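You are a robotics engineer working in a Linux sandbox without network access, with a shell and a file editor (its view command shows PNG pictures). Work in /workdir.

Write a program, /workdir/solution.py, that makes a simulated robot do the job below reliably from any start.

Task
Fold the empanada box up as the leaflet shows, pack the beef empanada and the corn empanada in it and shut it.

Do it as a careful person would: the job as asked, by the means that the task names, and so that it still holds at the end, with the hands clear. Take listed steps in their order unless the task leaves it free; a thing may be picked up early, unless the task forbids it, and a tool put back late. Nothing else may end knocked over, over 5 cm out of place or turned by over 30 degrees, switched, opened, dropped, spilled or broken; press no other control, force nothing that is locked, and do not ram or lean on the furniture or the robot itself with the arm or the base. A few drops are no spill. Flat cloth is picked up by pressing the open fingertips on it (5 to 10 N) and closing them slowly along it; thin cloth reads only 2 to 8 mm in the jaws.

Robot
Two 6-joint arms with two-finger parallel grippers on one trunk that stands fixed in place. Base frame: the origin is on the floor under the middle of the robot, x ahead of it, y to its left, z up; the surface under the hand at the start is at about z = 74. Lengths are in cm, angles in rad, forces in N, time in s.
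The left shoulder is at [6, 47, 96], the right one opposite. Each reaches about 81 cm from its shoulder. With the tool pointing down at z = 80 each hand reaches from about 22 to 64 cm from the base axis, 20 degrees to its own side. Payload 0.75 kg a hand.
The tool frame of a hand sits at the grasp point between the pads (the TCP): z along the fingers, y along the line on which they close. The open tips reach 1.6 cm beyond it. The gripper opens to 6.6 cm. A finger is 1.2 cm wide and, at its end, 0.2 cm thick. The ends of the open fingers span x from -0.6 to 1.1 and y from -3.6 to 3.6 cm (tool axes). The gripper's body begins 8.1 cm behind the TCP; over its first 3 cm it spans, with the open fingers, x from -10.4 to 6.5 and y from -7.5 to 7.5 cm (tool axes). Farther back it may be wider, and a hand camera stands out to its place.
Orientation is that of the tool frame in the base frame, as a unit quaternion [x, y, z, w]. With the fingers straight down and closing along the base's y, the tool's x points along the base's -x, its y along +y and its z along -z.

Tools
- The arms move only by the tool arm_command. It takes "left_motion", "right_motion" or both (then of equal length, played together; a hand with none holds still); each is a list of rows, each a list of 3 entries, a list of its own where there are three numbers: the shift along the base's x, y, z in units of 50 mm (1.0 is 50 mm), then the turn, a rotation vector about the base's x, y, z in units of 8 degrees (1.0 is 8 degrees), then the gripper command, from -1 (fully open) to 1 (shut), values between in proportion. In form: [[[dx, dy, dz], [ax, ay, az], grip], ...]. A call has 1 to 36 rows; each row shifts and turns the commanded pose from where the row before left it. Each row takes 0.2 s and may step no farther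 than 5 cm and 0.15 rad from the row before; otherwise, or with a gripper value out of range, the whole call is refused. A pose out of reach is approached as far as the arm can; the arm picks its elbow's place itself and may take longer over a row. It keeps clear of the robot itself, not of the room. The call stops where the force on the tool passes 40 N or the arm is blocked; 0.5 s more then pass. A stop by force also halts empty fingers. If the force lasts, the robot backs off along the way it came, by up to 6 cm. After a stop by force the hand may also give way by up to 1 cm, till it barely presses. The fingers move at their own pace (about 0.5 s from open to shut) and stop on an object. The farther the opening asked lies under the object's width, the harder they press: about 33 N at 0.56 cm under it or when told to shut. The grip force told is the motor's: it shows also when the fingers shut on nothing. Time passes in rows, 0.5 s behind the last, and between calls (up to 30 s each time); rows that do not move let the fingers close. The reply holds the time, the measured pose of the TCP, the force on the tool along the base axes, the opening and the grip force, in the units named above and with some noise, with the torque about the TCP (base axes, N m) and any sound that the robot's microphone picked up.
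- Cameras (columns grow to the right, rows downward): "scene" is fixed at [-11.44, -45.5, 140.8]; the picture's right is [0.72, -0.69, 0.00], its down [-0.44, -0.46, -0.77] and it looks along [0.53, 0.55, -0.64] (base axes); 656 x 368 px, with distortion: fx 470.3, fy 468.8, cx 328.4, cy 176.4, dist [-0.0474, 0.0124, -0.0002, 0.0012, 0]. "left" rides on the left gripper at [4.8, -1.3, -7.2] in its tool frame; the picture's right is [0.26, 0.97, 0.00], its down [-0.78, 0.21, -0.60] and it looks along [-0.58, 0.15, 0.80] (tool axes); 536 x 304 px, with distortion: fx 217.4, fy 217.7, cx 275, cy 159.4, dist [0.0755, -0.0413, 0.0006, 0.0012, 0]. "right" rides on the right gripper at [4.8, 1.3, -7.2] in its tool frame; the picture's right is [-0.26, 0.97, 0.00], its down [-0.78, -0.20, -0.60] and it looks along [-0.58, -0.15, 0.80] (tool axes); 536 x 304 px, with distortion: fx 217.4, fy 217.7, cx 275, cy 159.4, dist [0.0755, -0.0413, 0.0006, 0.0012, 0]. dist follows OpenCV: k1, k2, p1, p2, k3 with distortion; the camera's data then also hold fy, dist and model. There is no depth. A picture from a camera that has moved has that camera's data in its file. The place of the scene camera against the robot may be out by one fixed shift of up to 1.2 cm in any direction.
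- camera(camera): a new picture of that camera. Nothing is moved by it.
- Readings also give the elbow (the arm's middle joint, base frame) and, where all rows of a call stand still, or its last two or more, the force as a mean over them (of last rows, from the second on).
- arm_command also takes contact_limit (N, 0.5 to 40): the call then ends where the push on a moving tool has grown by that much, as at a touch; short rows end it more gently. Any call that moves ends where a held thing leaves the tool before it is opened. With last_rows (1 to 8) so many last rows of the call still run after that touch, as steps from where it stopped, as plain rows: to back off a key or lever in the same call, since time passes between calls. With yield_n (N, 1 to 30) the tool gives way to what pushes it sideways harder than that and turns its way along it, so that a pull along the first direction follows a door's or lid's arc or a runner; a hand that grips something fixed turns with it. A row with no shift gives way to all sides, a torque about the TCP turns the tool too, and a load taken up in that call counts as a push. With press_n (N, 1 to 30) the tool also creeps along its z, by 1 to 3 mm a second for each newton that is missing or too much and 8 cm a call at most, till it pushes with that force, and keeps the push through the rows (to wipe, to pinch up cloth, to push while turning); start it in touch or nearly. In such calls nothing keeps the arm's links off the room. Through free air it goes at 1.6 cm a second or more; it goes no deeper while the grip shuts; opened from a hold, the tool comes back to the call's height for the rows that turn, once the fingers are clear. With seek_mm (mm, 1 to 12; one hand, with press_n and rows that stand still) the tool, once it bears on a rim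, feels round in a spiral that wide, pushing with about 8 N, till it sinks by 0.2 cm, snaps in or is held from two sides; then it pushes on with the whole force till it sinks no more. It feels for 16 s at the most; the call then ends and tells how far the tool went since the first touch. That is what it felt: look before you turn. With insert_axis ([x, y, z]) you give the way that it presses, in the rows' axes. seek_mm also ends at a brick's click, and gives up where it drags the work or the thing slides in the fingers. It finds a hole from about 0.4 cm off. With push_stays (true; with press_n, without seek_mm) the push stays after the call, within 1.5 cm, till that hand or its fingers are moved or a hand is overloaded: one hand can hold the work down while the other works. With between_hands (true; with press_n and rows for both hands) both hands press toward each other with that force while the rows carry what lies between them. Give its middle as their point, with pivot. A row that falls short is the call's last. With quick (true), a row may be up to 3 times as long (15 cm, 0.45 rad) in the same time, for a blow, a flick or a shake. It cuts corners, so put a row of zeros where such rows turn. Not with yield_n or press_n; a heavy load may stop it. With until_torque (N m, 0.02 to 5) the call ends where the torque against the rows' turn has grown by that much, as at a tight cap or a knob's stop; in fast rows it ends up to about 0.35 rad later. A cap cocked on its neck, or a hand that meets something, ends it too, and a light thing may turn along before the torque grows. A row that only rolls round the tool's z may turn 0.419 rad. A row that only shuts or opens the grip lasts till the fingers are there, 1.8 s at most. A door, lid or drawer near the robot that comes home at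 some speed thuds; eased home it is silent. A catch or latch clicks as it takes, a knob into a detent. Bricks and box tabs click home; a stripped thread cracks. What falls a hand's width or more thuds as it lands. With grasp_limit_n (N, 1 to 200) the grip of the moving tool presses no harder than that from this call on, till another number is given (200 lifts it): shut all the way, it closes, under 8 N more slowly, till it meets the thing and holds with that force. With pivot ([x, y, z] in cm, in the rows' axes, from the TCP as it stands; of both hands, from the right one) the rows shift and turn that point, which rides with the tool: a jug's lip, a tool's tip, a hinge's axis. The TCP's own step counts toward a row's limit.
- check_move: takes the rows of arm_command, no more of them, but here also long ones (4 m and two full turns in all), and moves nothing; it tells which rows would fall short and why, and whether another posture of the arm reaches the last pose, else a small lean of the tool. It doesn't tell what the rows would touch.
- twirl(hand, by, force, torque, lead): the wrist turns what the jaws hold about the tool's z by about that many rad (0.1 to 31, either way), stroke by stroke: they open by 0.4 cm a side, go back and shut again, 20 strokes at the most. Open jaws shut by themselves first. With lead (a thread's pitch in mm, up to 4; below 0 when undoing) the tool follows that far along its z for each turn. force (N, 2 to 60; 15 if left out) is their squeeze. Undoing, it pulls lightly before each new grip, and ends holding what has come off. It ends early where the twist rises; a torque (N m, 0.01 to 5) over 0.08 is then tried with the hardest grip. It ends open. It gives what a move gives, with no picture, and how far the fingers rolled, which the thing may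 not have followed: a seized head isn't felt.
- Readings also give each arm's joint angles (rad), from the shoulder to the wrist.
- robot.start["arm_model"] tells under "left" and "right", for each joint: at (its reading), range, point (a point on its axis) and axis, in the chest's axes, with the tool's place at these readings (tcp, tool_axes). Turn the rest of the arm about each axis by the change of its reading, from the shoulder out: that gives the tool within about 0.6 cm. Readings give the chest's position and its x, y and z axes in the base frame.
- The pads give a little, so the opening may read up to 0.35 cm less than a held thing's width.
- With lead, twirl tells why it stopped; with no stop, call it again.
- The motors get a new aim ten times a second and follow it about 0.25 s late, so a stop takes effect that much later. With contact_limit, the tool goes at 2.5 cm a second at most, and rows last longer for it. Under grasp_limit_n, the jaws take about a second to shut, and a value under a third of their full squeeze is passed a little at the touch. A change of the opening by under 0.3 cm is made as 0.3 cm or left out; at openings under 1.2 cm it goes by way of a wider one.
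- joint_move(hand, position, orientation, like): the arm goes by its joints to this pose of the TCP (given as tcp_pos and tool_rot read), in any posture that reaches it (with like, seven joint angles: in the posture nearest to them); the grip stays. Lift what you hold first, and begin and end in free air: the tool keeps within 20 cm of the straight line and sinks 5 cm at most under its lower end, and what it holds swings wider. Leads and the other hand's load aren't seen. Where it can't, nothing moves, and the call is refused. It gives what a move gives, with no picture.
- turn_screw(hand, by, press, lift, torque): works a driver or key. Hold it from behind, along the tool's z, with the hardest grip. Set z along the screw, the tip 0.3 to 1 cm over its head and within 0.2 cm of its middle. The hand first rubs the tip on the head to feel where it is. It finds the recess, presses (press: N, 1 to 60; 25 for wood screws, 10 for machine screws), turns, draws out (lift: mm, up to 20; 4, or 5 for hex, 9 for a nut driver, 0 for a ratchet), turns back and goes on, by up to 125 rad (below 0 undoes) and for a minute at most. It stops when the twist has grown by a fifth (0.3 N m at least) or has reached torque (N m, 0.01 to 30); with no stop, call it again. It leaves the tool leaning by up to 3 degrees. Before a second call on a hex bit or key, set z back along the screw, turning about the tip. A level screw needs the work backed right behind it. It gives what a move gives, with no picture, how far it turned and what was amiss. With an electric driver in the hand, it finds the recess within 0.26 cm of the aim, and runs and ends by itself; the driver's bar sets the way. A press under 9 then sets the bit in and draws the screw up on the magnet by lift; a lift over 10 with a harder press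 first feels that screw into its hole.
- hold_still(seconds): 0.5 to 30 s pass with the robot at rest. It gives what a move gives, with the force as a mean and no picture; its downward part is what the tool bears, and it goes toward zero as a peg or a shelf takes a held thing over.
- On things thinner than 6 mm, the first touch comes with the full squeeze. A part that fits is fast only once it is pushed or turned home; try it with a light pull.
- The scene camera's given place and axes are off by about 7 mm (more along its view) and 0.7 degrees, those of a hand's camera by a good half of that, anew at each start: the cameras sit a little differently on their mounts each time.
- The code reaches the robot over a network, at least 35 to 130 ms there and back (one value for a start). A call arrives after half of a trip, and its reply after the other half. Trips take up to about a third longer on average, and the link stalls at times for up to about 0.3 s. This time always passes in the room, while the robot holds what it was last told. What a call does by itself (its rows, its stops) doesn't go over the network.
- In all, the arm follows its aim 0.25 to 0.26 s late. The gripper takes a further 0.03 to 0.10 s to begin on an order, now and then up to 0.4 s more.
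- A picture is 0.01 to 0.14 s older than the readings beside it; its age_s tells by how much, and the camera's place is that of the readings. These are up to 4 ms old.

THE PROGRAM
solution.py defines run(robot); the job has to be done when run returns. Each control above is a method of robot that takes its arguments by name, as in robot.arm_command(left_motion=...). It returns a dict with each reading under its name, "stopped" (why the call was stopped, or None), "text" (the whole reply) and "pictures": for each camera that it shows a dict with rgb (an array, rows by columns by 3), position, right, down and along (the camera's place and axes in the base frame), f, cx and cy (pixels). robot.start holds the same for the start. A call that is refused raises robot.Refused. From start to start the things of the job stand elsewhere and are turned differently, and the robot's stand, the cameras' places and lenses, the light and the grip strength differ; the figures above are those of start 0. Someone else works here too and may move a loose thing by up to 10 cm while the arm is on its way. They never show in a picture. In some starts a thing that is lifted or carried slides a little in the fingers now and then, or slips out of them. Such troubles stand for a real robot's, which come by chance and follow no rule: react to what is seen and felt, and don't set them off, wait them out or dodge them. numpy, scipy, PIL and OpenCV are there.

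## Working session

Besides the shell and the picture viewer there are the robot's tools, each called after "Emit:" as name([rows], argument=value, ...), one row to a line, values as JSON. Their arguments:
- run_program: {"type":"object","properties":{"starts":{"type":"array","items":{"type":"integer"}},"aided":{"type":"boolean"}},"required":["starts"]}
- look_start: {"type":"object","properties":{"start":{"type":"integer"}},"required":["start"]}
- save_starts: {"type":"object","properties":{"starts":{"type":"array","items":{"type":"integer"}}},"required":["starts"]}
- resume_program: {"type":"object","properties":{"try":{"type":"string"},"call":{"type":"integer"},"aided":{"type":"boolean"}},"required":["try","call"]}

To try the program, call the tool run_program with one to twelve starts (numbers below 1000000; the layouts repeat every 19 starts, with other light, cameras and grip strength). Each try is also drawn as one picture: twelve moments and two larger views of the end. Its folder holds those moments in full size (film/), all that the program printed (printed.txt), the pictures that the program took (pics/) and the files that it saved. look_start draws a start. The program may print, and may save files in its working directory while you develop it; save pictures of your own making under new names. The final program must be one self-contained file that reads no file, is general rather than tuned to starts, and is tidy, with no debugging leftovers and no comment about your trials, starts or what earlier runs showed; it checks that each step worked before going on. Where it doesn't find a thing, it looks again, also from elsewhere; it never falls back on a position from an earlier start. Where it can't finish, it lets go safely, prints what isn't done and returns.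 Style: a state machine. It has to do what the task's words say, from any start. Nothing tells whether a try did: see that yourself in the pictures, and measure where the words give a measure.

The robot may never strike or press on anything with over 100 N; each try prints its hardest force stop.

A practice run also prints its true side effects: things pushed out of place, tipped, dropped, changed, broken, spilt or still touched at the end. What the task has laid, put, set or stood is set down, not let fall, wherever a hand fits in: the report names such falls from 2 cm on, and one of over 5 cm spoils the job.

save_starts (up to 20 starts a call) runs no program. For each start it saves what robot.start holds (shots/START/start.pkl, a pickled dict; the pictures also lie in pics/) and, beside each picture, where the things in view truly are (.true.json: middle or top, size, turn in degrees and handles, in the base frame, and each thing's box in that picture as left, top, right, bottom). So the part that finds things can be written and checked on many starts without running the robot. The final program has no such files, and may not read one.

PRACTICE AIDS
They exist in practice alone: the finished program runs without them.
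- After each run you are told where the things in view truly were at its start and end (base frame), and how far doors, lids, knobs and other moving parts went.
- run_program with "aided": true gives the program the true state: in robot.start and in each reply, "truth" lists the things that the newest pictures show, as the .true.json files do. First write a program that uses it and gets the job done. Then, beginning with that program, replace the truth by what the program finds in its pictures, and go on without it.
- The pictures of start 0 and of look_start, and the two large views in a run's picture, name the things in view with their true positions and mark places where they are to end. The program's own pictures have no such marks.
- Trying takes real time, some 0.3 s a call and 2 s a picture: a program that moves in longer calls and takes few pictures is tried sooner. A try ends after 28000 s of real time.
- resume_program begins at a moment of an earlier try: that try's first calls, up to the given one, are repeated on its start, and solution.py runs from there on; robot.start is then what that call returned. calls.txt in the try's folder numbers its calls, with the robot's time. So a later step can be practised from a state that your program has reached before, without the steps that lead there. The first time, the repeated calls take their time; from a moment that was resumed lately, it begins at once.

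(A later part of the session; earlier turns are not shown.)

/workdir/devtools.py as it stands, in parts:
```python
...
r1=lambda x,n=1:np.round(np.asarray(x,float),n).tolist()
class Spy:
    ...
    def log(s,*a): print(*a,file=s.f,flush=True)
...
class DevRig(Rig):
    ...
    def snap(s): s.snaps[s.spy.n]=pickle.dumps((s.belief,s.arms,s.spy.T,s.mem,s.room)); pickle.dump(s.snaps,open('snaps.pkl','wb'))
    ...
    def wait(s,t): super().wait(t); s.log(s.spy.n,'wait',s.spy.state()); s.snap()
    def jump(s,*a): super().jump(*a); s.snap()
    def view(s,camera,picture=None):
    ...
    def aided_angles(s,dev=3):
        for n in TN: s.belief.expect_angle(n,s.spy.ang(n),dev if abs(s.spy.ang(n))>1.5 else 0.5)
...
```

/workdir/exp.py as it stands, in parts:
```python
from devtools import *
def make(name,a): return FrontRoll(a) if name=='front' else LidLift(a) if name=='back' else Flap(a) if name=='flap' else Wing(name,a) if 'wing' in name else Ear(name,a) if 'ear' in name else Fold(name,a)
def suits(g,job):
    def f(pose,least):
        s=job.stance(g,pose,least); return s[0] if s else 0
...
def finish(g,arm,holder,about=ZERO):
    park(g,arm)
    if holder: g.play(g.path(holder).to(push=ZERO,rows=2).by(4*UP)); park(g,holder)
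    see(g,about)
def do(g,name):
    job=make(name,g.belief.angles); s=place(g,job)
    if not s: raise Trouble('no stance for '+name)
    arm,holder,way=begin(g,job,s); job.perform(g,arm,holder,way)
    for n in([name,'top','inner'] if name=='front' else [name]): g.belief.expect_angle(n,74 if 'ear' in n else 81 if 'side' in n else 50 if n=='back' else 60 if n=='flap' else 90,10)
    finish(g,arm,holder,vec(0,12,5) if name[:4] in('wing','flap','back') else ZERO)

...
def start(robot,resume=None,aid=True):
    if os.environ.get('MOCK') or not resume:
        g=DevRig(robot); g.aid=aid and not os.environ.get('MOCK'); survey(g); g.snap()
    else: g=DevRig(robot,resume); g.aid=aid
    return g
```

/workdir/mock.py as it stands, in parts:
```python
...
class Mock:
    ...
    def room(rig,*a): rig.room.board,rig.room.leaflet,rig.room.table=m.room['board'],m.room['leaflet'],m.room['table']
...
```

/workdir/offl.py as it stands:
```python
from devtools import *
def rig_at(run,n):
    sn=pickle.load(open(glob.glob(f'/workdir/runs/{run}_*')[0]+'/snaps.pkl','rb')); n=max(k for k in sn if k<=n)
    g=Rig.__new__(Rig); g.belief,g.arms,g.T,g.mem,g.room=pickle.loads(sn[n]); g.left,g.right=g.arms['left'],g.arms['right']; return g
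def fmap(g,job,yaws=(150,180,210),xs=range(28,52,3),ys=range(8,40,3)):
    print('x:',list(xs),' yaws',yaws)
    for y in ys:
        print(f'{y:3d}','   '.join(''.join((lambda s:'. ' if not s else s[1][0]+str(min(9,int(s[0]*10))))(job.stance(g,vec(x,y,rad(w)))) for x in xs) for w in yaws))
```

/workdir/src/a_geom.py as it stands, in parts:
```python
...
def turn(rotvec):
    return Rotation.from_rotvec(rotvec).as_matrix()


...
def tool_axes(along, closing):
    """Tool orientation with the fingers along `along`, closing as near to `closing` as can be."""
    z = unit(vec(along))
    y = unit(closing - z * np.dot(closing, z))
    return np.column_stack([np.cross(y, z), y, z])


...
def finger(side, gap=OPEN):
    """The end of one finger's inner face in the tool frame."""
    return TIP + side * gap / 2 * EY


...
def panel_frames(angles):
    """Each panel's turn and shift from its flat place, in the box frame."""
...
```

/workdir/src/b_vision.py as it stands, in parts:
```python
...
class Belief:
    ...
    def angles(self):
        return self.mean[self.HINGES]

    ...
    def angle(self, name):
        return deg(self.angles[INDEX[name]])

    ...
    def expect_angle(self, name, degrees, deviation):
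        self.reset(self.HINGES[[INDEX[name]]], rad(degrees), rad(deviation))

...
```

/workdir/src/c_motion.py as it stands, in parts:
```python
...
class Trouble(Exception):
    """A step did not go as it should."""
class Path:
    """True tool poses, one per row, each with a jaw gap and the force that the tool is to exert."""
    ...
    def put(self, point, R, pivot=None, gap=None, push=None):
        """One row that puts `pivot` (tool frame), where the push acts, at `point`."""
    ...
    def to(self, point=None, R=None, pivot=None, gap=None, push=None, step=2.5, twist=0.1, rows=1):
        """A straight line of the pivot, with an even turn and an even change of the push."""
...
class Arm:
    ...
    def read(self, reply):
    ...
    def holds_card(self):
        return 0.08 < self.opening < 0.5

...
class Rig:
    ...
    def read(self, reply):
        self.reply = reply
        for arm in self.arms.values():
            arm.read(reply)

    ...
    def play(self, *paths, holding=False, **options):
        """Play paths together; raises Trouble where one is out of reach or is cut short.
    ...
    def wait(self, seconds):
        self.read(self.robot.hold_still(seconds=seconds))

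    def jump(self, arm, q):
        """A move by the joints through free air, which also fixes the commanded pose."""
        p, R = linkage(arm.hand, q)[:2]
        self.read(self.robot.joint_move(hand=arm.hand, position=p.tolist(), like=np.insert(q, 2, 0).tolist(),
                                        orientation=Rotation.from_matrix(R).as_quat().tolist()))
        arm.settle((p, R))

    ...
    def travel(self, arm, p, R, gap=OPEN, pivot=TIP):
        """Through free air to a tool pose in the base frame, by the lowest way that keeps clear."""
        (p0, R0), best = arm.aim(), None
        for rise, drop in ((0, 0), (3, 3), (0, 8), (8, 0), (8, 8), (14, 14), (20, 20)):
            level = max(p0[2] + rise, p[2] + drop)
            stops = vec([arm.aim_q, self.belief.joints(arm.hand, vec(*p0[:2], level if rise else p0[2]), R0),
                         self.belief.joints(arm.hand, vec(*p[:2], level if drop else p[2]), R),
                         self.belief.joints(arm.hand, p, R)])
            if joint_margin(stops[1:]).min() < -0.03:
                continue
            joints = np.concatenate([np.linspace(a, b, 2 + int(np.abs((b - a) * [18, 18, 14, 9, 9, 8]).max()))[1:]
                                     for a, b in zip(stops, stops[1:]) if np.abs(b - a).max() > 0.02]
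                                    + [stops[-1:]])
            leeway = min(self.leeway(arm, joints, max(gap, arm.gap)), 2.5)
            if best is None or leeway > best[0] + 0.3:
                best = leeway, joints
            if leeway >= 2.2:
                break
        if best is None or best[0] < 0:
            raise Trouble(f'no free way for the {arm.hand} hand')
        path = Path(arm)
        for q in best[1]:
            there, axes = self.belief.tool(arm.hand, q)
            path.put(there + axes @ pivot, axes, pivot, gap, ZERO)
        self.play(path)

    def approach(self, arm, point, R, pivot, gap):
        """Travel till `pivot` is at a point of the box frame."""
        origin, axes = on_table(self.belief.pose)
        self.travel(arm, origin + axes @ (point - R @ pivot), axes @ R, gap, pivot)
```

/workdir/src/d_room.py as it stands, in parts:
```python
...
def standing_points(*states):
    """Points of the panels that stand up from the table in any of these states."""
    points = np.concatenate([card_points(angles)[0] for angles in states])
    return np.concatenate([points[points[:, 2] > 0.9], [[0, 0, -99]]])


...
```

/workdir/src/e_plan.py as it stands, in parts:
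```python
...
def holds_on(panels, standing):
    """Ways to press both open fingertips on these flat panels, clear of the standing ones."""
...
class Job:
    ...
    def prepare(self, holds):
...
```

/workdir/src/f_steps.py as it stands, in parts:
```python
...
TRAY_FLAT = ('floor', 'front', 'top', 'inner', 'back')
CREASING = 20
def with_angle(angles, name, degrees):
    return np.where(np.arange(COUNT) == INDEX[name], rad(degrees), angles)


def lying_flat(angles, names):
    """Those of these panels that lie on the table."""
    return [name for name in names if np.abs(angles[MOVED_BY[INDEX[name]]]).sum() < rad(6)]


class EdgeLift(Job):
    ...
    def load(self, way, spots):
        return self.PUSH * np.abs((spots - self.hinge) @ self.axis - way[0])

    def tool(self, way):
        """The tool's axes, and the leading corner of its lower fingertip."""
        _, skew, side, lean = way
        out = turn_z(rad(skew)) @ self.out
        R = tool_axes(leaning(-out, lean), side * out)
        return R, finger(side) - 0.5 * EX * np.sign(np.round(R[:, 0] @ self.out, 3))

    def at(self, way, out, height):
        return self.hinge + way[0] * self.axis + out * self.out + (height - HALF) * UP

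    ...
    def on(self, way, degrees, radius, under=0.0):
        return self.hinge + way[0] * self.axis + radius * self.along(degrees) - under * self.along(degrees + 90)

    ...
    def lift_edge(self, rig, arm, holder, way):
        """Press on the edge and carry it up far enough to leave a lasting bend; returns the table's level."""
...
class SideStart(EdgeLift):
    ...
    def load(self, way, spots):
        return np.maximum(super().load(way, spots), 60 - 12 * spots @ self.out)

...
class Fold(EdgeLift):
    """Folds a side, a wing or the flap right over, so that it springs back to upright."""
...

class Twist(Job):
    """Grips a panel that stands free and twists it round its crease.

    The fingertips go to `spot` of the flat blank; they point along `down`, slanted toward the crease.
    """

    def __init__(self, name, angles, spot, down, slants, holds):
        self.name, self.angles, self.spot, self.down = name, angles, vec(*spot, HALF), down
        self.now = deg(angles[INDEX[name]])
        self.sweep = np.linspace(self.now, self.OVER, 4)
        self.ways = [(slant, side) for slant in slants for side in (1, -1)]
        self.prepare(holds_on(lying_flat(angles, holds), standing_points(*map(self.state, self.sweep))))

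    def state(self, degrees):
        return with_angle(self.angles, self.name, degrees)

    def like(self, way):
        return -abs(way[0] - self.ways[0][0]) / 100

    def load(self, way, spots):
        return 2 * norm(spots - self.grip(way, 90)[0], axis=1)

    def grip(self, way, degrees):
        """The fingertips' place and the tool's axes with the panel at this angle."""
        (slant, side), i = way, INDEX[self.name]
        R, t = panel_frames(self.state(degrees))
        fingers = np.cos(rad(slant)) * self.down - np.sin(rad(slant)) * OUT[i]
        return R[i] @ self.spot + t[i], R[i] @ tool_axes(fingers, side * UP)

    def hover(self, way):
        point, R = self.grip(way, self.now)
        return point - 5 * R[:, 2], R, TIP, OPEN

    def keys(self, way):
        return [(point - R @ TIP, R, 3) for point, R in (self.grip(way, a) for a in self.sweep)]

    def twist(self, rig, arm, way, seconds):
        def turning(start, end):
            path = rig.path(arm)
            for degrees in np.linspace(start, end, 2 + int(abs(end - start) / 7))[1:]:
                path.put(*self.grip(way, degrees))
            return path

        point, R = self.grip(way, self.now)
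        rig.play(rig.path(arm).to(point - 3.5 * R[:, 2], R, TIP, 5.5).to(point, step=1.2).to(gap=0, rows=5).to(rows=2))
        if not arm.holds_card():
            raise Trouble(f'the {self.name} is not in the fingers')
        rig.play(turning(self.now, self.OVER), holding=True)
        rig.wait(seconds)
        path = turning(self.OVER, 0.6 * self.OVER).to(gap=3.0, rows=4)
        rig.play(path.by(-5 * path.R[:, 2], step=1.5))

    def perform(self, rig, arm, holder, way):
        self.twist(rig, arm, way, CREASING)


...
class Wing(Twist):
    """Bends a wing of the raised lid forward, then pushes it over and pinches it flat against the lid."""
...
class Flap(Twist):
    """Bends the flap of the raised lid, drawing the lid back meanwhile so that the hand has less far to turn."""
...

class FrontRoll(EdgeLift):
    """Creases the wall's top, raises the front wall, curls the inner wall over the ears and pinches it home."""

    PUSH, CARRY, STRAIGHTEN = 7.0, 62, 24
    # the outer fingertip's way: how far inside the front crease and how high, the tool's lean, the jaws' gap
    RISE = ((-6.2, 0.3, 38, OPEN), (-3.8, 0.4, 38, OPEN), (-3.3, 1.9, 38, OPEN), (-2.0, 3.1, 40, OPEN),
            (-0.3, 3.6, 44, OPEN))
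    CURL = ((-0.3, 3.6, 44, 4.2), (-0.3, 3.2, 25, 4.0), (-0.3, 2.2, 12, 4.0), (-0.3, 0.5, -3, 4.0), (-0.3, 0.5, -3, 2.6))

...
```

View /workdir/start0/pics/000_scene.png

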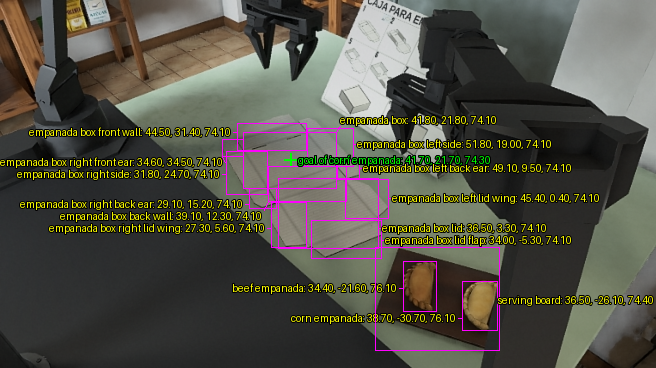

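```bash
cd /workdir && ls runs/041_start0 | head -30; ls runs/041_start0/film; tail -25 runs/041_start0/log.txt | cut -c1-200; sed -n 84,100p src/h_move.py; python3 -c "
import json;print(json.dumps(json.load(open('shots/0/pics/000_scene.true.json')))[:6000])"
```

```text
calls.txt
film
film.png
log.txt
pics
printed.txt
snaps.pkl
solution.py
00_686s.png
01_686s.png
02_686s.png
03_723s.png
04_723s.png
05_723s.png
06_723s.png
07_723s.png
08_723s.png
09_748s.png
10_748s.png
11_748s.png
198 touch_down |l e[0.28,-0.19,-0.01] 0.5 F[2,-1,8] | 30.4,17.9,-177 z0.1 t1 F=-0.9 B=1.2 S+=92 S-=82 Ef+=72 Ef-=72 Eb+=68 Eb-=72
199 lift_edge |l e[0.09,0.23,-0.09] 0.7 F[3,-5,-2] |r e[-0.39,0.32,-0.02] 0.7 F[0,6,25] | 30.4,17.7,-178 F=6 T=43 I=15 B=0 S+=84 Eb+=62
200 crease_top |l e[-0.13,0.17,0.09] 0.9 F[1,-8,2] |r e[-0.39,0.32,-0.01] 0.5 F[-2,-0,24] | 30.4,17.7,-178 F=9 T=112 I=10 Ef-=73
201 wait 30.4,17.7,-178 T=116 I=8 Ef+=76 Ef-=77
202 crease_top |l e[0.03,-0.08,0.05] 0.3 F[-0,3,3] o0.21/33 | 30.4,17.7,-178 F=0.6 T=89 I=6 Ef+=72 Ef-=73
203 crease_top |l e[0.06,0.02,0.26] 0.1 F[-1,2,-0] o0.18/33 | 30.4,17.7,-178 F=25 T=71 I=1.7 S+=81 S-=80
204 crease_top |l e[0.01,-0.17,0.05] 0.4 F[0,1,1] | 30.4,17.7,-178 F=14 T=68 I=1.4
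205 perform |l e[-0.06,-0.01,0.28] 0.6 F[3,-2,2] | 30.4,17.7,-178 F=15
206 perform |l e[-0.04,0.03,0.2] 0.5 F[-0,-2,-7] | 30.4,17.7,-178 F=34
207 perform |l e[-0.07,-0.12,0.16] 0.4 F[-0,-3,-6] | 30.4,17.7,-178 F=55 S+=76 S-=76 Ef+=78 Ef-=78
208 perform |l e[-0,-0.12,0.2] 0.7 F[2,-7,2] | 30.4,17.7,-178 F=82 T=60 I=1.0 S-=75 Ef+=94 Ef-=95
209 perform |l e[0.01,-0.08,0.16] 0.5 F[-1,-1,4] o4.21/0 | 30.4,17.7,-178 T=64 I=0.7 S+=78 S-=78
210 perform |l e[0.01,0.05,0.33] 0.4 F[2,-2,1] o3.93/0 | 30.4,17.7,-178 F=87 T=81 I=4.4 S+=86 S-=85 Ef+=103 Ef-=105
211 perform |l e[-0.24,0.18,0.61] 1.1 F[5,-4,12] o3.93/1 | 30.4,17.7,-178 F=88 T=94 I=14 S+=90 S-=92 Ef+=90 Ef-=98
212 perform |l e[-0.08,0.19,0.29] 0.7 F[1,-2,4] o3.98/2 | 30.4,17.7,-178 F=89 T=98 I=37 S-=90 Ef-=90
213 STOP at key 2 stopped in row 3 (left hand): the held thing left the tool; the commanded pose is now the measured one 30.4,17.7,-178 F=88 T=97 I=58
214 perform |l e[-0.03,0.13,0.15] 0.3 F[2,-0,0] o2.5/3 | 30.3,17.7,-178 F=89 I=59
215 perform |l e[-0.01,0.42,0.21] 0.7 F[-2,5,-8] o2.16/15 | 30.3,17.7,-178 z0.1 t1 T=93 I=67 B=1.0
216 perform |l e[-0,0.58,0.26] 0.6 F[-1,3,-6] o1.92/26 | 30.3,17.7,-178 z0.1 t1 F=88 T=87 I=76 B=1.1
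217 perform |l e[-0.05,0.15,0.21] 0.5 F[-1,3,-7] o0.83/32 | 30.3,17.6,-178 F=90 T=74 I=107 B=0 S+=88 S-=88
218 perform |l e[-0.4,0.37,0.48] 1.2 F[-0,-1,-3] o3.02/0 | 30.3,17.6,-178 F=89 T=81 I=98 S+=89 S-=89 heard: click, click
    price = (costs.min(0) / 500 + norm(away[:, :2], axis=1) / 100 + np.abs(wrap(away[:, 2])) / 5
             + np.clip(3 - chart.room, 0, 3) / 10)
    best, value = None, -np.inf
    for k in np.argsort(price)[:min(2500, np.isfinite(price).sum())]:
        if 1 - price[k] <= value:
            break
        score = suits(chart.poses[k], max(least, value + price[k]))
        if score > least and score - price[k] > value:
            best, value = k, score - price[k]
    if best is None or best == chart.start:
        return None
    way, route = costs[:, best].argmin(), [best]
    while route[-1] != chart.start:
        route.append(parents[way, route[-1]])
    return ways[way], chart.poses[route[::-1]]


{"time_s": 0.0, "things": [{"name": "empanada box", "centre": [41.8, 21.8, 74.1], "size": [16.3, 15.3, 0.3], "yaw": 164.0, "tilt": 0, "foot_top_z": [74.0, 74.3], "box": [243, 132, 336, 188]}, {"name": "beef empanada", "centre": [34.4, -21.6, 76.1], "size": [9.4, 4.4, 2.5], "yaw": 32.0, "tilt": 0, "foot_top_z": [74.8, 77.3], "box": [403, 261, 436, 311]}, {"name": "empanada box inside", "top": [41.7, 21.7, 74.3], "size": [13.6, 11.6], "yaw": 164.0}, {"name": "corn empanada", "centre": [38.7, -30.7, 76.1], "size": [9.4, 4.4, 2.5], "yaw": 17.0, "tilt": 0, "foot_top_z": [74.8, 77.3], "box": [462, 281, 497, 330]}, {"name": "serving board", "centre": [36.5, -26.1, 74.4], "size": [15.0, 21.0, 0.8], "yaw": 25.0, "tilt": 0, "foot_top_z": [74.0, 74.8], "box": [375, 247, 499, 350]}, {"name": "empanada box lid flap", "centre": [34.0, -5.3, 74.1], "handles": [[33.7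, -6.4, 74.1]], "moves": "turns", "axis": [-0.96, 0.27, 0.0], "pivot": [34.5, -3.6, 74.1], "now": 0.0, "shut_open": [90.0, 0.0], "box": [311, 220, 381, 258]}, {"name": "empanada box left lid wing", "centre": [45.4, 0.4, 74.1], "handles": [[46.3, -0.9, 74.1]], "moves": "turns", "axis": [-0.27, -0.96, 0.0], "pivot": [43.9, 1.1, 74.1], "now": 0.0, "shut_open": [90.0, 0.0], "box": [345, 179, 388, 218]}, {"name": "empanada box lid", "centre": [36.5, 3.3, 74.1], "moves": "turns", "axis": [-0.96, 0.27, 0.0], "pivot": [38.4, 10.1, 74.1], "now": 0.0, "shut_open": [90.0, 0.0], "box": [278, 178, 378, 248]}, {"name": "empanada box right back ear", "centre": [29.1, 15.2, 74.1], "handles": [[29.0, 13.3, 74.1]], "moves": "turns", "axis": [-0.96, 0.27, 0.0], "pivot": [29.7, 17.7, 74.1], "now": 0.0, "shut_open": [90.0, 0.0], "box": [249, 188, 276, 208]}, {"name": "empanada box back wall", "centre": [39.1, 12.3, 74.1], "moves": "turns", "axis": [-0.96, 0.27, 0.0], "pivot": [39.7, 14.5, 74.1], "now": -0.0, "shut_open": [90.0, 0.0], "box": [268, 166, 346, 201]}, {"name": "empanada box right lid wing", "centre": [27.3, 5.6, 74.1], "handles": [[25.9, 4.9, 74.1]], "moves": "turns", "axis": [0.27, 0.96, 0.0], "pivot": [29.1, 5.4, 74.1], "now": 0.0, "shut_open": [90.0, 0.0], "box": [271, 202, 306, 247]}, {"name": "empanada box right side", "centre": [31.8, 24.7, 74.1], "moves": "turns", "axis": [0.27, 0.96, 0.0], "pivot": [33.9, 24.1, 74.1], "now": 0.0, "shut_open": [90.0, 0.0], "box": [226, 151, 267, 194]}, {"name": "empanada box left back ear", "centre": [49.1, 9.5, 74.1], "handles": [[47.7, 7.9, 74.1]], "moves": "turns", "axis": [-0.96, 0.27, 0.0], "pivot": [49.8, 11.9, 74.1], "now": 0.0, "shut_open": [90.0, 0.0], "box": [337, 160, 359, 179]}, {"name": "empanada box left side", "centre": [51.8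, 19.0, 74.1], "moves": "turns", "axis": [-0.27, -0.96, 0.0], "pivot": [49.6, 19.6, 74.1], "now": 0.0, "shut_open": [90.0, 0.0], "box": [307, 128, 353, 166]}, {"name": "empanada box front wall", "centre": [44.5, 31.4, 74.1], "moves": "turns", "axis": [0.96, -0.27, 0.0], "pivot": [43.9, 29.2, 74.1], "now": -0.0, "shut_open": [90.0, 0.0], "box": [237, 123, 306, 150]}, {"name": "empanada box right front ear", "centre": [34.6, 34.5, 74.1], "handles": [[35.6, 36.5, 74.1]], "moves": "turns", "axis": [0.96, -0.27, 0.0], "pivot": [33.7, 31.8, 74.1], "now": -0.0, "shut_open": [90.0, 0.0], "box": [222, 139, 243, 156]}]}
```

```bash
cd /workdir
python3 - <<'EOF'
import re
s=open('src/f_steps.py').read()
a=s.index('class Twist(Job):'); b=s.index('class FrontRoll(EdgeLift):')
new='''class Twist(Job):
    """Grips a panel that stands free and twists it round its crease.

    The fingertips go to `spot` of the flat blank; they point along `down`, slanted toward the crease.
    The closing jaws themselves bend the panel as far as FROM.
    """

    FROM = 0

    def __init__(self, name, angles, spot, down, slants, holds):
        self.name, self.angles, self.spot, self.down = name, angles, vec(*spot, HALF), down
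        self.now = max(deg(angles[INDEX[name]]), self.FROM)
        self.sweep = np.linspace(self.now, self.OVER, 4)
        self.ways = [(slant, side) for slant in slants for side in (1, -1)]
        self.prepare(holds_on(lying_flat(angles, holds), standing_points(*map(self.state, self.sweep))))

    def state(self, degrees):
        return with_angle(self.angles, self.name, degrees)

    def like(self, way):
        return -abs(way[0] - self.ways[0][0]) / 100

    def load(self, way, spots):
        return 2 * norm(spots - self.grip(way, 90)[0], axis=1)

    def grip(self, way, degrees):
        """The fingertips' place and the tool's axes with the panel at this angle."""
        (slant, side), i = way, INDEX[self.name]
        R, t = panel_frames(self.state(degrees))
        fingers = np.cos(rad(slant)) * self.down - np.sin(rad(slant)) * OUT[i]
        return R[i] @ self.spot + t[i], R[i] @ tool_axes(fingers, side * UP)

    def hover(self, way):
        point, R = self.grip(way, self.now)
        return point - 5 * R[:, 2], R, TIP, OPEN

    def keys(self, way):
        return [(point - R @ TIP, R, 3) for point, R in (self.grip(way, a) for a in self.sweep)]

    def perform(self, rig, arm, holder, way):
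        def turning(start, end):
            path = rig.path(arm)
            for degrees in np.linspace(start, end, 2 + int(abs(end - start) / 7))[1:]:
                path.put(*self.grip(way, degrees))
            return path

        point, R = self.grip(way, self.now)
        rig.play(rig.path(arm).to(point - 3.5 * R[:, 2], R, TIP).to(point, step=1.2).to(gap=0, rows=5).to(rows=2))
        if not arm.holds_card():
            raise Trouble(f'the {self.name} is not in the fingers')
        rig.play(turning(self.now, self.OVER), holding=True)
        rig.wait(CREASING)
        path = turning(self.OVER, 0.6 * self.OVER).to(gap=3.0, rows=4)
        rig.play(path.by(-5 * path.R[:, 2], step=1.5))


class Ear(Twist):
    """Folds an ear of a standing side in, so that it will spring against the wall that comes up behind it."""

    OVER = 122

    def __init__(self, name, angles):
        i, side = INDEX[name], PARENT[INDEX[name]]
        spot = HINGE[side] + HINGE[i, 1] * EY + 1.9 * OUT[side] + 2.9 * OUT[i]
        super().__init__(name, with_angle(angles, NAMES[side], 87), spot[:2], -OUT[side], (0, 15, -15),
                         TRAY_FLAT + ('lid',))


class WingTwist(Twist):
    """Bends a wing of the raised lid."""

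    FROM, OVER = 32, 128

    def __init__(self, name, angles):
        super().__init__(name, angles, (9.2 * OUT[INDEX[name], 0], 22.3), -EY, (45, 33, 57), ('floor',))


class FlapTwist(Twist):
    """Bends the flap of the raised lid, drawing the lid back meanwhile so that the hand has less far to turn."""

    FROM, OVER, DRAWN_BACK = 25, 112, 10

    def __init__(self, angles):
        super().__init__('flap', angles, (0, 27.8), EX, (90, 72, 108), ('floor',))

    def state(self, degrees):
        rest = deg(self.angles[INDEX['back']])
        return with_angle(super().state(degrees), 'back', np.interp(degrees, (62, self.OVER), (rest, self.DRAWN_BACK)))


class Pinch(Job):
    """Folds a bent wing or flap right over and pinches it flat on the lid, so that it springs back past upright.

    STOPS tell where the fingertip behind the lid goes: how far inside the crease, how far behind the lid and how
    far up along it, with the tool's roll round the crease and the jaws' gap.
    """

    def __init__(self, name, angles, raised):
        self.name, self.angles = name, angles
        self.rest = deg(angles[INDEX['back']])
        self.ways = [(max(back, self.rest), side) for back in raised for side in (1, -1)]
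        self.prepare(holds_on(['floor'], standing_points(angles, with_angle(angles, 'back', max(raised)))))

    def like(self, way):
        return -abs(way[0] - self.ways[0][0]) / 150

    def load(self, way, spots):
        return 2 * norm(spots - self.stop(way, *self.STOPS[-1])[0], axis=1)

    def stop(self, way, inside, behind, higher, roll, gap, back=None):
        i = INDEX[self.name]
        R, t = (part[INDEX['lid']] for part in panel_frames(with_angle(self.angles, 'back', back or way[0])))
        point = HINGE[i] * np.abs(OUT[i]) + self.PLACE + higher * EY - inside * OUT[i] - behind * UP
        return R @ point + t, R @ turn(-rad(roll) * AXIS[i]) @ tool_axes(-EY, way[1] * UP), finger(-way[1], gap), gap

    def hover(self, way):
        return self.stop(way, *self.STOPS[0], back=self.rest)

    def keys(self, way):
        stops = [self.hover(way), *(self.stop(way, *stop) for stop in self.STOPS[1::2])]
        return [(point - R @ pivot, R, gap) for point, R, pivot, gap in stops]

    def perform(self, rig, arm, holder, way):
        path = rig.path(arm).to(*self.stop(way, *self.STOPS[1], back=self.rest), step=1.2)
        for back in np.linspace(self.rest, way[0], 4)[1:]:
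            path.to(*self.stop(way, *self.STOPS[1], back=back))
        for stop in self.STOPS[2:]:
            path.to(*self.stop(way, *stop), step=0.7, rows=3)
            rig.play(path); path = rig.path(arm)
        rig.wait(self.SECONDS)
        path = rig.path(arm).to(*self.stop(way, *self.STOPS[-1][:4], 5.0), rows=5)
        for back in np.linspace(way[0], self.rest, 4)[1:]:
            path.to(*self.stop(way, *self.STOPS[-1][:4], 5.0, back=back))
        rig.play(path); path = rig.path(arm)
        rig.play(path.to(*self.stop(way, *self.STOPS[-1][:2], *self.STOPS[0][2:3], 0, OPEN, back=self.rest), step=1.5))


class WingPinch(Pinch):
    PLACE, SECONDS = vec(0, 21.9, 0), 6
    STOPS = ((1.0, 1.0, 9.5, 26, OPEN), (1.3, 0.9, 0, 30, OPEN), (1.3, 0.5, 0, 32, 4.9), (1.45, 0.4, 0, 21, 4.1),
             (1.7, 0.25, 0, 10, 3.3), (2.0, 0.1, 0, 3, 2.1), (2.2, 0.1, 0, 0, 0))

    def __init__(self, name, angles):
        super().__init__(name, angles, (50, 40, 60))


class FlapPinch(Pinch):
    PLACE, SECONDS = ZERO, CREASING
    STOPS = ((0, 1.0, 4.5, 0, 3.4), (0.3, 0.3, 0, 0, 5.4), (0.3, 0.1, 0, 0, 2.5), (3.4, 0.1, 0, 0, 2.3),
             (3.4, 0.1, 0, 0, 0))

    def __init__(self, angles):
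        super().__init__('flap', angles, (60, 50, 70))


class LidLift(EdgeLift):
    """Lifts the lid by the flap's edge, so that it stays clear of the table."""

    PUSH, CARRY, OVER = 5.0, 7, 64

    def __init__(self, angles):
        super().__init__('back', 22.38, (-3.5, 0, 3.5), (22,))
        self.prepare(holds_on(['floor'], standing_points(angles, with_angle(angles, 'back', self.OVER))))

    def under(self, way, degrees):
        return (self.on(way, degrees, np.interp(degrees, (9, 40), (21.2, 19.9)), HALF), *self.tool((*way[:3], 40)))

    def keys(self, way):
        stops = [(self.at(way, self.width + 1, 0), *self.tool(way))] + [self.under(way, a) for a in (9, self.OVER)]
        return [(point - R @ pivot, R, OPEN) for point, R, pivot in stops]

    def perform(self, rig, arm, holder, way):
        self.lift_edge(rig, arm, holder, way)
        path = rig.path(arm).to(R=self.under(way, 9)[1], push=-2 * self.out).to(*self.under(way, 9), push=ZERO, step=0.7)
        rig.play(path, rig.path(holder).to(push=-HOLD_FORCE * UP, rows=4)); path = rig.path(arm)
        for degrees in np.linspace(14, self.OVER, 10):
            path.to(*self.under(way, degrees))
        rig.play(path)
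        rig.wait(CREASING)
        path = rig.path(arm)
        for degrees in np.linspace(self.OVER, 32, 7):
            path.to(*self.under(way, degrees))
        rig.play(path.by(-6 * path.R[:, 2]))


'''
open('src/f_steps.py','w').write(s[:a]+new+s[b:])
EOF
cat > /tmp/m1.py <<'EOF'
import sys; sys.path.insert(0,'/workdir')
from offl import *
g=rig_at('041',218); print('board',g.room.board,'leaf',g.room.leaflet)
a=np.zeros(COUNT)
for n,v in dict(front=90,top=85,inner=95).items(): a[INDEX[n]]=rad(v)
for e in '+-':
    for n,v in {'side':89,'front ear':90,'back ear':72}.items(): a[INDEX[n+e]]=rad(v)
b=with_angle(a,'back',38); w=with_angle(with_angle(b,'wing+',76),'wing-',76); f=with_angle(w,'flap',68)
for job in (LidLift(a),WingTwist('wing+',b),WingTwist('wing-',b),WingPinch('wing+',w),WingPinch('wing-',w),FlapTwist(w),FlapPinch(f)):
    print(type(job).__name__,job.name,len(job.holds),'together',job.together.max().round(2)); fmap(g,job,(0,150,180,210),range(28,50,4),range(8,38,4))
EOF
python3 /tmp/m1.py
```

```text
board [ 37.11111111 -27.11111111   0.47777778] leaf [63.55555556 16.11111111 -0.11111111]
LidLift back 96 together 1.79
x: [28, 32, 36, 40, 44, 48]  yaws (0, 150, 180, 210)
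  8 l9l9l9l7. .    . . . . . .    r0. . . r3r9   r9r9r9r9r9. 
 12 l6l9l3. . .    . . . r3r4r8   . . . . r9r9   r9r9r9r9r8. 
 16 l4. . . . .    . . r3r4r7r9   r2. . r3r9r9   r9r9r9r9. . 
 20 . . . . . .    . . r3r9r9r9   r6r6r2r6r9r9   r9r9r9r5. . 
 24 . . . . . .    . . r3r9r9r9   r9r9r9r9r9r9   r9r9r8. . . 
 28 . . . . . .    . . . r9r9.    r9r9r9r9r8.    r9r9. . . . 
 32 . . . . . .    . . r3r1. .    r9r9r9r1. .    r9. . . . . 
 36 . . . . . .    . . . . . .    r3. . . . .    . . . . . . 
WingTwist wing+ 109 together 1.26
x: [28, 32, 36, 40, 44, 48]  yaws (0, 150, 180, 210)
  8 l9l9l9l7. .    . . . . r3r9   . r0r6r9r9r9   r9r9r9r9. . 
 12 l6l9l3. . .    . . . . r3r9   . r0r7r9r9r9   r9r9r9r0. . 
 16 l4. . . . .    . . . . r3r9   . r0r8r9r9r1   r6r9r6. . . 
 20 . . . . . .    . . . . r3r9   . r0r8r9r5r4   r3r6. . . . 
 24 . . . . . .    . . . . r4r9   . r0r8r9r9.    r2. . . . . 
 28 . . . . . .    . . . . . .    . r0r8r4. .    . . . . . . 
 32 . . . . . .    . . . . . .    . r0. . . .    . . . . . . 
 36 . . . . . .    . . . . . .    . . . . . .    . . . . . . 
WingTwist wing- 109 together 1.26
x: [28, 32, 36, 40, 44, 48]  yaws (0, 150, 180, 210)
  8 . l0l6l7. .    r6r9r9r9r9r9   r9r9r9r7. .    . . . . . . 
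 12 . . l3. . .    r6r9r9r9r9r9   r9r9r9. . .    . . . . . . 
 16 . . . . . .    r6r9r9r9r9r9   r9r9r3. . .    . . . . . . 
 20 . . . . . .    r6r9r9r9r9r9   r9r4. . . .    . . . . . . 
 24 . . . . . .    r6r9r9r9r9r9   r5. . . . .    . . . . . . 
 28 . . . . . .    r6r9r9r9r8.    . . . . . .    . . . . . . 
 32 . . . . . .    r6r9r9. . .    . . . . . .    . . . . . . 
 36 . . . . . .    . . . . . .    . . . . . .    . . . . . . 
WingPinch wing+ 95 together 1.31
x: [28, 32, 36, 40, 44, 48]  yaws (0, 150, 180, 210)
  8 l9l9l9l7. .    r8r8r9r8r2.    r9r9r9r9r9r9   r9r9r9r9r9r9
 12 l6l9l3. . .    r8r8r9r8r2.    r9r9r9r9r9r9   r9r9r9r9r9. 
 16 l4. . . . .    r8r8r9r8r1.    r9r9r9r9r9r9   r9r9r9r9r4. 
 20 . . . . . .    r8r8r9r8r1.    r9r9r9r9r9r9   r9r9r9r9. . 
 24 . . . . . .    r8r8r9r9r3.    r9r9r9r9r9r9   r9r9r9. . . 
 28 . . . . . .    r8r8r8r9r5r1   r9r9r9r9r9r9   r9r9. . . . 
 32 . . . . . .    r1r1r8r8r9r7   r8r9r9r9r9r9   r9. . . . . 
 36 . . . . . .    . . . r6r2.    r7r9r9r9r7.    . . . . . . 
WingPinch wing- 95 together 1.31
x: [28, 32, 36, 40, 44, 48]  yaws (0, 150, 180, 210)
  8 l9l9l9l7. .    . r5r9r9r9r9   r9r9r9r9r9r9   r9r6. . . . 
 12 l6l9l3. . .    r3r2r5r8r9r9   r9r9r9r9r9r9   r9. . . . . 
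 16 l4. . . . .    r4. r0r2r5r9   r9r9r9r9r9r9   . . . . . . 
 20 . . . . . .    r4. . . . r4   r9r9r9r9r9.    . . . . . . 
 24 . . . . . .    r4. . . . .    r9r9r9r9r4.    . . . . . . 
 28 . . . . . .    r4. . . . .    r9r9r9r6. .    . . . . . . 
 32 . . . . . .    r5. . . . r0   r9r9r5. . .    . . . . . . 
 36 . . . . . .    r8r3. . r0r4   r9. . . . .    . . . . . . 
FlapTwist flap 108 together 1.18
x: [28, 32, 36, 40, 44, 48]  yaws (0, 150, 180, 210)
  8 l9l9l9l7. .    . . r9r9r9r7   r7r4. . r9r9   r4r9r9r9r9r1
 12 l6l9l3. . .    . . r9r9r9r8   r9r9r7r6r9r9   r9r8r9r9r2. 
 16 l4. . . . .    . . r9r9. .    r9r9r9r9r8.    r9r9r9. . . 
 20 . . . . . .    . . r3. . .    r9r9r9r0. .    r9r4. . . . 
 24 . . . . . .    . . . . . .    r2. . . . .    . . . . . . 
 28 . . . . . .    . . . . . .    . . . . . .    . . . . . . 
 32 . . . . . .    . . . . . .    . . . . . .    . . . . . . 
 36 . . . . . .    . . . . . .    . . . . . .    . . . . . . 
FlapPinch flap 61 together 1.31
x: [28, 32, 36, 40, 44, 48]  yaws (0, 150, 180, 210)
  8 l9l9l9l7. .    r9r9. r6r9r9   r9r9r9r9r9r9   r9r9r9r9. . 
 12 l6l9l3. . .    r9r9r7. r4r5   r9r9r9r9r9r9   r9r9r9. . . 
 16 l4. . . . .    r9r9r6r1. .    r9r9r9r9r9r9   r9r9r9. . . 
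 20 . . . . . .    r9r9r5. . .    r9r9r9r9r9r9   r9r9. . . . 
 24 . . . . . .    r9r9r4. . .    r9r9r9r9r9r9   r9. . . . . 
 28 . . . . . .    r9r9r4. . .    r9r9r9r9r9.    . . . . . . 
 32 . . . . . .    r9r9r6r1. .    r9r9r9r6. .    . . . . . . 
 36 . . . . . .    r7r9r9r4. .    r9r9. . . .    . . . . . . 
```

```bash
cd /workdir && python3 - <<'EOF'
s=open('src/f_steps.py').read()
s=s.replace('''    STOPS = ((0, 1.0, 4.5, 0, 3.4), (0.3, 0.3, 0, 0, 5.4), (0.3, 0.1, 0, 0, 2.5), (3.4, 0.1, 0, 0, 2.3),
             (3.4, 0.1, 0, 0, 0))

    def __init__(self, angles):
        super().__init__('flap', angles, (60, 50, 70))''','''    STOPS = ((0, 1.2, 6.0, 0, OPEN), (-2.6, 1.2, 0, 0, 3.6), (0.4, 1.1, 0, 0, 3.4), (1.2, 0.4, 0, 0, 2.7),
             (3.0, 0.1, 0, 0, 2.3), (3.3, 0.1, 0, 0, 0))

    def __init__(self, angles):
        super().__init__('flap', angles, (0,))''')
s=s.replace("standing_points(angles, with_angle(angles, 'back', max(raised)))","standing_points(angles, with_angle(angles, 'back', max(self.ways)[0]))")
s=s.replace("""        rig.play(path.to(*self.stop(way, *self.STOPS[-1][:2], *self.STOPS[0][2:3], 0, OPEN, back=self.rest), step=1.5))""","""        rig.play(path.by(-(self.STOPS[0][2] + 1) * path.R[:, 2], step=1.5))""")
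s=s.replace("path = rig.path(arm).to(*self.stop(way, *self.STOPS[1], back=self.rest), step=1.2)\n        for back","path = rig.path(arm).to(*self.stop(way, *self.STOPS[0][:4], self.STOPS[1][4], back=self.rest), rows=2)\n        path.to(*self.stop(way, *self.STOPS[1], back=self.rest), step=1.2)\n        for back")
open('src/f_steps.py','w').write(s)
s=open('exp.py').read()
s=s.replace("""def make(name,a): return FrontRoll(a) if name=='front' else LidLift(a) if name=='back' else Flap(a) if name=='flap' else Wing(name,a) if 'wing' in name else Ear(name,a) if 'ear' in name else Fold(name,a)""",
"""def make(name,a):
    if name[0]=='P': return FlapPinch(a) if name=='Pflap' else WingPinch(name[1:],a)
    return FrontRoll(a) if name=='front' else LidLift(a) if name=='back' else FlapTwist(a) if name=='flap' else WingTwist(name,a) if 'wing' in name else Ear(name,a) if 'ear' in name else Fold(name,a)""")
s=s.replace("""    for n in([name,'top','inner'] if name=='front' else [name]): g.belief.expect_angle(n,74 if 'ear' in n else 81 if 'side' in n else 50 if n=='back' else 60 if n=='flap' else 90,10)
    finish(g,arm,holder,vec(0,12,5) if name[:4] in('wing','flap','back') else ZERO)""","""    for n in([name,'top','inner'] if name=='front' else [job.name]): g.belief.expect_angle(n,97 if name[0]=='P' else 74 if 'ear' in n or 'wing' in n else 81 if 'side' in n else 38 if n=='back' else 67 if n=='flap' else 90,10)
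    finish(g,arm,holder,vec(0,12,5) if job.name[:4] in('wing','flap','back') else ZERO)""")
open('exp.py','w').write(s)
EOF
cat > solution.py <<'EOF'
import sys; sys.path.insert(0,'/workdir')
from exp import *
def run(robot):
    g=start(robot,('041',218))
    _,hand,way,h=g.mem['s']; arm,holder=g.arms[hand],g.arms[OTHER[hand]]
    g.aided_angles(); finish(g,arm,holder)
    for n in('back','wing+','Pwing+'): do(g,n)
EOF
```

```text
(no output)
```

Emit:
resume_program(try="041_start0", call=218, aided=true)

```text
start 0: the program crashed; ended at 847 s after 31 calls; force stops 0; side effects: none; picture: runs/042_start0/film.png
truly, at the start (base frame, cm): empanada box middle [41.8, 21.8, 74.1], turned 164.0 degrees; beef empanada middle [34.4, -21.6, 76.1], turned 32.0 degrees; empanada box inside top [41.7, 21.7, 74.3], turned 164.0 degrees; corn empanada middle [38.7, -30.7, 76.1], turned 17.0 degrees; serving board middle [36.5, -26.1, 74.4], turned 25.0 degrees; empanada box lid flap middle [34.0, -5.3, 74.1], turned to 0.0 degrees (shut 90.0, open 0.0); empanada box left lid wing middle [45.4, 0.4, 74.1], turned to 0.0 degrees (shut 90.0, open 0.0); empanada box lid middle [36.5, 3.3, 74.1], turned to 0.0 degrees (shut 90.0, open 0.0); empanada box right back ear middle [29.1, 15.2, 74.1], turned to 0.0 degrees (shut 90.0, open 0.0); empanada box back wall middle [39.1, 12.3, 74.1], turned to -0.0 degrees (shut 90.0, open 0.0); empanada box right lid wing middle [27.3, 5.6, 74.1], turned to 0.0 degrees (shut 90.0, open 0.0); empanada box right side middle [31.8, 24.7, 74.1], turned to 0.0 degrees (shut 90.0, open 0.0); empanada box left back ear middle [49.1, 9.5, 74.1], turned to 0.0 degrees (shut 90.0, open 0.0); empanada box left side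 middle [51.8, 19.0, 74.1], turned to 0.0 degrees (shut 90.0, open 0.0); empanada box front wall middle [44.5, 31.4, 74.1], turned to -0.0 degrees (shut 90.0, open 0.0); empanada box right front ear middle [34.6, 34.5, 74.1], turned to -0.0 degrees (shut 90.0, open 0.0)
truly, at the end (base frame, cm): empanada box middle [38.2, 23.4, 74.1], turned -178.0 degrees; beef empanada middle [34.4, -21.6, 76.1], turned 32.0 degrees; empanada box inside top [38.2, 23.2, 74.3], turned -178.0 degrees; corn empanada middle [38.7, -30.7, 76.1], turned 17.0 degrees; empanada box right back ear middle [32.5, 14.7, 76.4], turned to 61.9 degrees (shut 90.0, open 0.0); empanada box right side middle [30.0, 23.1, 76.4], turned to 88.7 degrees (shut 90.0, open 0.0); empanada box wall top middle [37.9, 30.7, 78.7], turned to 81.3 degrees (shut 90.0, open 0.0); empanada box left back ear middle [44.2, 15.5, 76.4], turned to 71.9 degrees (shut 90.0, open 0.0); empanada box inner wall middle [37.9, 30.4, 76.5], turned to 97.7 degrees (shut 90.0, open 0.0); empanada box front wall middle [37.9, 31.1, 76.4], turned to 89.4 degrees (shut 90.0, open 0.0); empanada box back wall middle [38.5, 13.5, 74.2], turned to 0.0 degrees (shut 90.0, open 0.0); empanada box left side middle [46.3, 23.7, 76.4], turned to 89.8 degrees (shut 90.0, open 0.0); empanada box lid middle [38.9, 4.1, 74.2], turned to -0.0 degrees (shut 90.0, open 0.0); empanada box right lid wing middle [29.5, 3.4, 74.2], turned to 0.1 degrees (shut 90.0, open 0.0); empanada box left lid wing middle [48.3, 4.1, 74.2], turned to 0.2 degrees (shut 90.0, open 0.0); serving board middle [36.5, -26.1, 74.4], turned 25.0 degrees
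truly, parts that move: empanada box lid flap turns from 90 (shut) to 0 (open) degrees: 0 at the start, 0 to 0.7 on the way, 0.7 at the end; empanada box left lid wing turns from 90 (shut) to 0 (open) degrees: 0 at the start, 0 to 0.2 on the way, 0.2 at the end; empanada box lid turns from 90 (shut) to 0 (open) degrees: 0 at the start, -0.1 to 0 on the way, -0 at the end; empanada box right back ear turns from 90 (shut) to 0 (open) degrees: 0 at the start, 0 to 67.6 on the way, 61.9 at the end; empanada box back wall turns from 90 (shut) to 0 (open) degrees: -0 at the start, -0 to 1.2 on the way, 0 at the end; empanada box right lid wing turns from 90 (shut) to 0 (open) degrees: 0 at the start, 0 to 0.1 on the way, 0.1 at the end; empanada box right side turns from 90 (shut) to 0 (open) degrees: 0 at the start, 0 to 92.1 on the way, 88.7 at the end; empanada box left back ear turns from 90 (shut) to 0 (open) degrees: 0 at the start, 0 to 72 on the way, 71.9 at the end
Traceback (most recent call last):
  File "solution.py", line 7, in run
    for n in('back','wing+','Pwing+'): do(g,n)
                                       ~~^^^^^
  File "/workdir/exp.py", line 37, in do
    if not s: raise Trouble('no stance for '+name)
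              ^^^^^^^^^^^^^^^^^^^^^^^^^^^^^^^^^^^^
sol.Trouble: no stance for wing+
```

```bash
cd /workdir && ./ll 300 | grep -v 'finish\|begin\|move_box'
```

```text
/workdir/runs/042_start0
223 look l ok 142/152 d[-0.35, 0.01],-0.6 err[0.3, 0.3],-0 | 30.3,17.6,-178  | 
MOVE left [-8.2, 3.5, 1.8] False [30.6, 17.9, 182.0] -> [38.1, 23.9, 182.0] 6
226 look l ok 148/145 d[-0.04, -0.23],0.2 err[0.3, 0.1],0 | 30.3,17.6,-178  | 
232 look l ok 222/231 d[0.15, -0.52],0.3 err[0.1, -0.0],0 | 38.2,23.4,-178  | 
JOB back 1.00 right (-3.5, 0, -1, 22) hold [-3.3, 2.1, 0.3] 5 [0.1, 0.0, -1.0]
238 look r ok 115/117 d[0.15, -0.01],-0.0 err[0.2, -0.0],0 | 38.2,23.4,-178 Fl=0.7 | 
239 touch_down |r e[-0.49,-0.6,1.45] 1.5 F[-1,-1,2] | 38.2,23.4,-178 
240 lift_edge |r e[0.77,-2.6,2.01] 3.3 F[0,1,-4] |l e[0.05,-0.05,-0.09] 1.8 F[-1,-1,20] | 38.2,23.4,-178 
241 perform |r e[-0.36,-0.52,1.65] 1.8 F[6,4,2] |l e[0.05,-0.05,-0.09] 1.7 F[-1,-1,20] | 38.2,23.4,-178 
242 perform |r e[-0.35,-0.85,1.28] 2.1 F[7,6,-1] | 38.2,23.4,-178 
243 wait 38.2,23.4,-178 
244 perform |r e[-0.55,-0.67,1.71] 1.9 F[-6,-4,-1] | 38.2,23.4,-178 
249 look l ok 251/265 d[0.07, 0.27],0.0 err[0.3, 0.2],0 | 38.2,23.4,-178  | 
                                       ~~^^^^^
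  File "/workdir/exp.py", line 37, in do
    if not s: raise Trouble('no stance for '+name)
              ^^^^^^^^^^^^^^^^^^^^^^^^^^^^^^^^^^^^
sol.Trouble: no stance for wing+
```

```bash
cd /workdir && python3 - <<'EOF'
s=open('src/c_motion.py').read()
s=s.replace('''            path.put(there + axes @ pivot, axes, pivot, gap, ZERO)
        self.play(path)
''','''            path.put(there + axes @ pivot, axes, pivot, gap, ZERO)
        self.play(path)
        if np.abs((arm.q - arm.aim_q) * [1.5, 1.5, 1.2, 1, 1, 1]).max() > 0.022:
            self.jump(arm, arm.aim_q)
            self.play(Path(arm).to(p + R @ pivot, R, rows=2))
''')
open('src/c_motion.py','w').write(s)
s=open('devtools.py').read()
s=s.replace("def jump(s,*a): super().jump(*a); s.snap()","def jump(s,arm,q): s.log(s.spy.n,'JUMP',arm.hand,r1(arm.q-q,3)); super().jump(arm,q); s.snap()")
open('devtools.py','w').write(s)
EOF
cat > solution.py <<'EOF'
import sys; sys.path.insert(0,'/workdir')
from exp import *
def run(robot):
    g=start(robot,('042',232))
    for a in g.arms.values(): g.jump(a,a.aim_q)
    for n in('back','wing+','Pwing+'): do(g,n)
EOF
```

```text
(no output)
```

Emit:
resume_program(try="042_start0", call=232, aided=true)

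```text
start 0: the program crashed; ended at 859 s after 20 calls; force stops 0; side effects: none; picture: runs/043_start0/film.png
truly, at the start (base frame, cm): empanada box middle [41.8, 21.8, 74.1], turned 164.0 degrees; beef empanada middle [34.4, -21.6, 76.1], turned 32.0 degrees; empanada box inside top [41.7, 21.7, 74.3], turned 164.0 degrees; corn empanada middle [38.7, -30.7, 76.1], turned 17.0 degrees; serving board middle [36.5, -26.1, 74.4], turned 25.0 degrees; empanada box lid flap middle [34.0, -5.3, 74.1], turned to 0.0 degrees (shut 90.0, open 0.0); empanada box left lid wing middle [45.4, 0.4, 74.1], turned to 0.0 degrees (shut 90.0, open 0.0); empanada box lid middle [36.5, 3.3, 74.1], turned to 0.0 degrees (shut 90.0, open 0.0); empanada box right back ear middle [29.1, 15.2, 74.1], turned to 0.0 degrees (shut 90.0, open 0.0); empanada box back wall middle [39.1, 12.3, 74.1], turned to -0.0 degrees (shut 90.0, open 0.0); empanada box right lid wing middle [27.3, 5.6, 74.1], turned to 0.0 degrees (shut 90.0, open 0.0); empanada box right side middle [31.8, 24.7, 74.1], turned to 0.0 degrees (shut 90.0, open 0.0); empanada box left back ear middle [49.1, 9.5, 74.1], turned to 0.0 degrees (shut 90.0, open 0.0); empanada box left side middle [51.8, 19.0, 74.1], turned to 0.0 degrees (shut 90.0, open 0.0); empanada box front wall middle [44.5, 31.4, 74.1], turned to -0.0 degrees (shut 90.0, open 0.0); empanada box right front ear middle [34.6, 34.5, 74.1], turned to -0.0 degrees (shut 90.0, open 0.0)
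truly, at the end (base frame, cm): empanada box middle [38.2, 23.4, 74.1], turned -178.0 degrees; beef empanada middle [34.4, -21.6, 76.1], turned 32.0 degrees; empanada box inside top [38.2, 23.3, 74.3], turned -178.0 degrees; corn empanada middle [38.7, -30.7, 76.1], turned 17.0 degrees; empanada box right side middle [30.0, 23.1, 76.4], turned to 88.7 degrees (shut 90.0, open 0.0); empanada box right back ear middle [32.6, 14.7, 76.4], turned to 61.9 degrees (shut 90.0, open 0.0); empanada box wall top middle [37.9, 30.8, 78.7], turned to 81.3 degrees (shut 90.0, open 0.0); empanada box right front ear middle [32.6, 30.5, 76.5], turned to 89.6 degrees (shut 90.0, open 0.0); empanada box inner wall middle [37.9, 30.4, 76.5], turned to 97.7 degrees (shut 90.0, open 0.0); empanada box left back ear middle [44.3, 15.6, 76.4], turned to 71.9 degrees (shut 90.0, open 0.0); empanada box front wall middle [37.9, 31.1, 76.4], turned to 89.4 degrees (shut 90.0, open 0.0); empanada box back wall middle [38.6, 13.5, 74.2], turned to 0.0 degrees (shut 90.0, open 0.0); empanada box left side middle [46.4, 23.8, 76.4], turned to 89.8 degrees (shut 90.0, open 0.0); empanada box lid middle [39.1, 4.1, 74.2], turned to -0.0 degrees (shut 90.0, open 0.0); empanada box right lid wing middle [29.7, 3.4, 74.2], turned to 0.1 degrees (shut 90.0, open 0.0); empanada box left lid wing middle [48.5, 4.2, 74.2], turned to 0.2 degrees (shut 90.0, open 0.0)
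truly, parts that move: empanada box lid flap turns from 90 (shut) to 0 (open) degrees: 0 at the start, 0 to 0.7 on the way, 0.7 at the end; empanada box left lid wing turns from 90 (shut) to 0 (open) degrees: 0 at the start, 0 to 0.2 on the way, 0.2 at the end; empanada box lid turns from 90 (shut) to 0 (open) degrees: 0 at the start, -0.1 to 5.1 on the way, -0 at the end; empanada box right back ear turns from 90 (shut) to 0 (open) degrees: 0 at the start, 0 to 62.1 on the way, 61.9 at the end; empanada box back wall turns from 90 (shut) to 0 (open) degrees: -0 at the start, -0 to 2.8 on the way, 0 at the end; empanada box right lid wing turns from 90 (shut) to 0 (open) degrees: 0 at the start, 0 to 0.1 on the way, 0.1 at the end; empanada box right side turns from 90 (shut) to 0 (open) degrees: 0 at the start, 0 to 88.7 on the way, 88.7 at the end; empanada box left back ear turns from 90 (shut) to 0 (open) degrees: 0 at the start, 0 to 72 on the way, 71.9 at the end
Traceback (most recent call last):
  File "solution.py", line 6, in run
    for n in('back','wing+','Pwing+'): do(g,n)
                                       ~~^^^^^
  File "/workdir/exp.py", line 37, in do
    if not s: raise Trouble('no stance for '+name)
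              ^^^^^^^^^^^^^^^^^^^^^^^^^^^^^^^^^^^^
sol.Trouble: no stance for wing+
```

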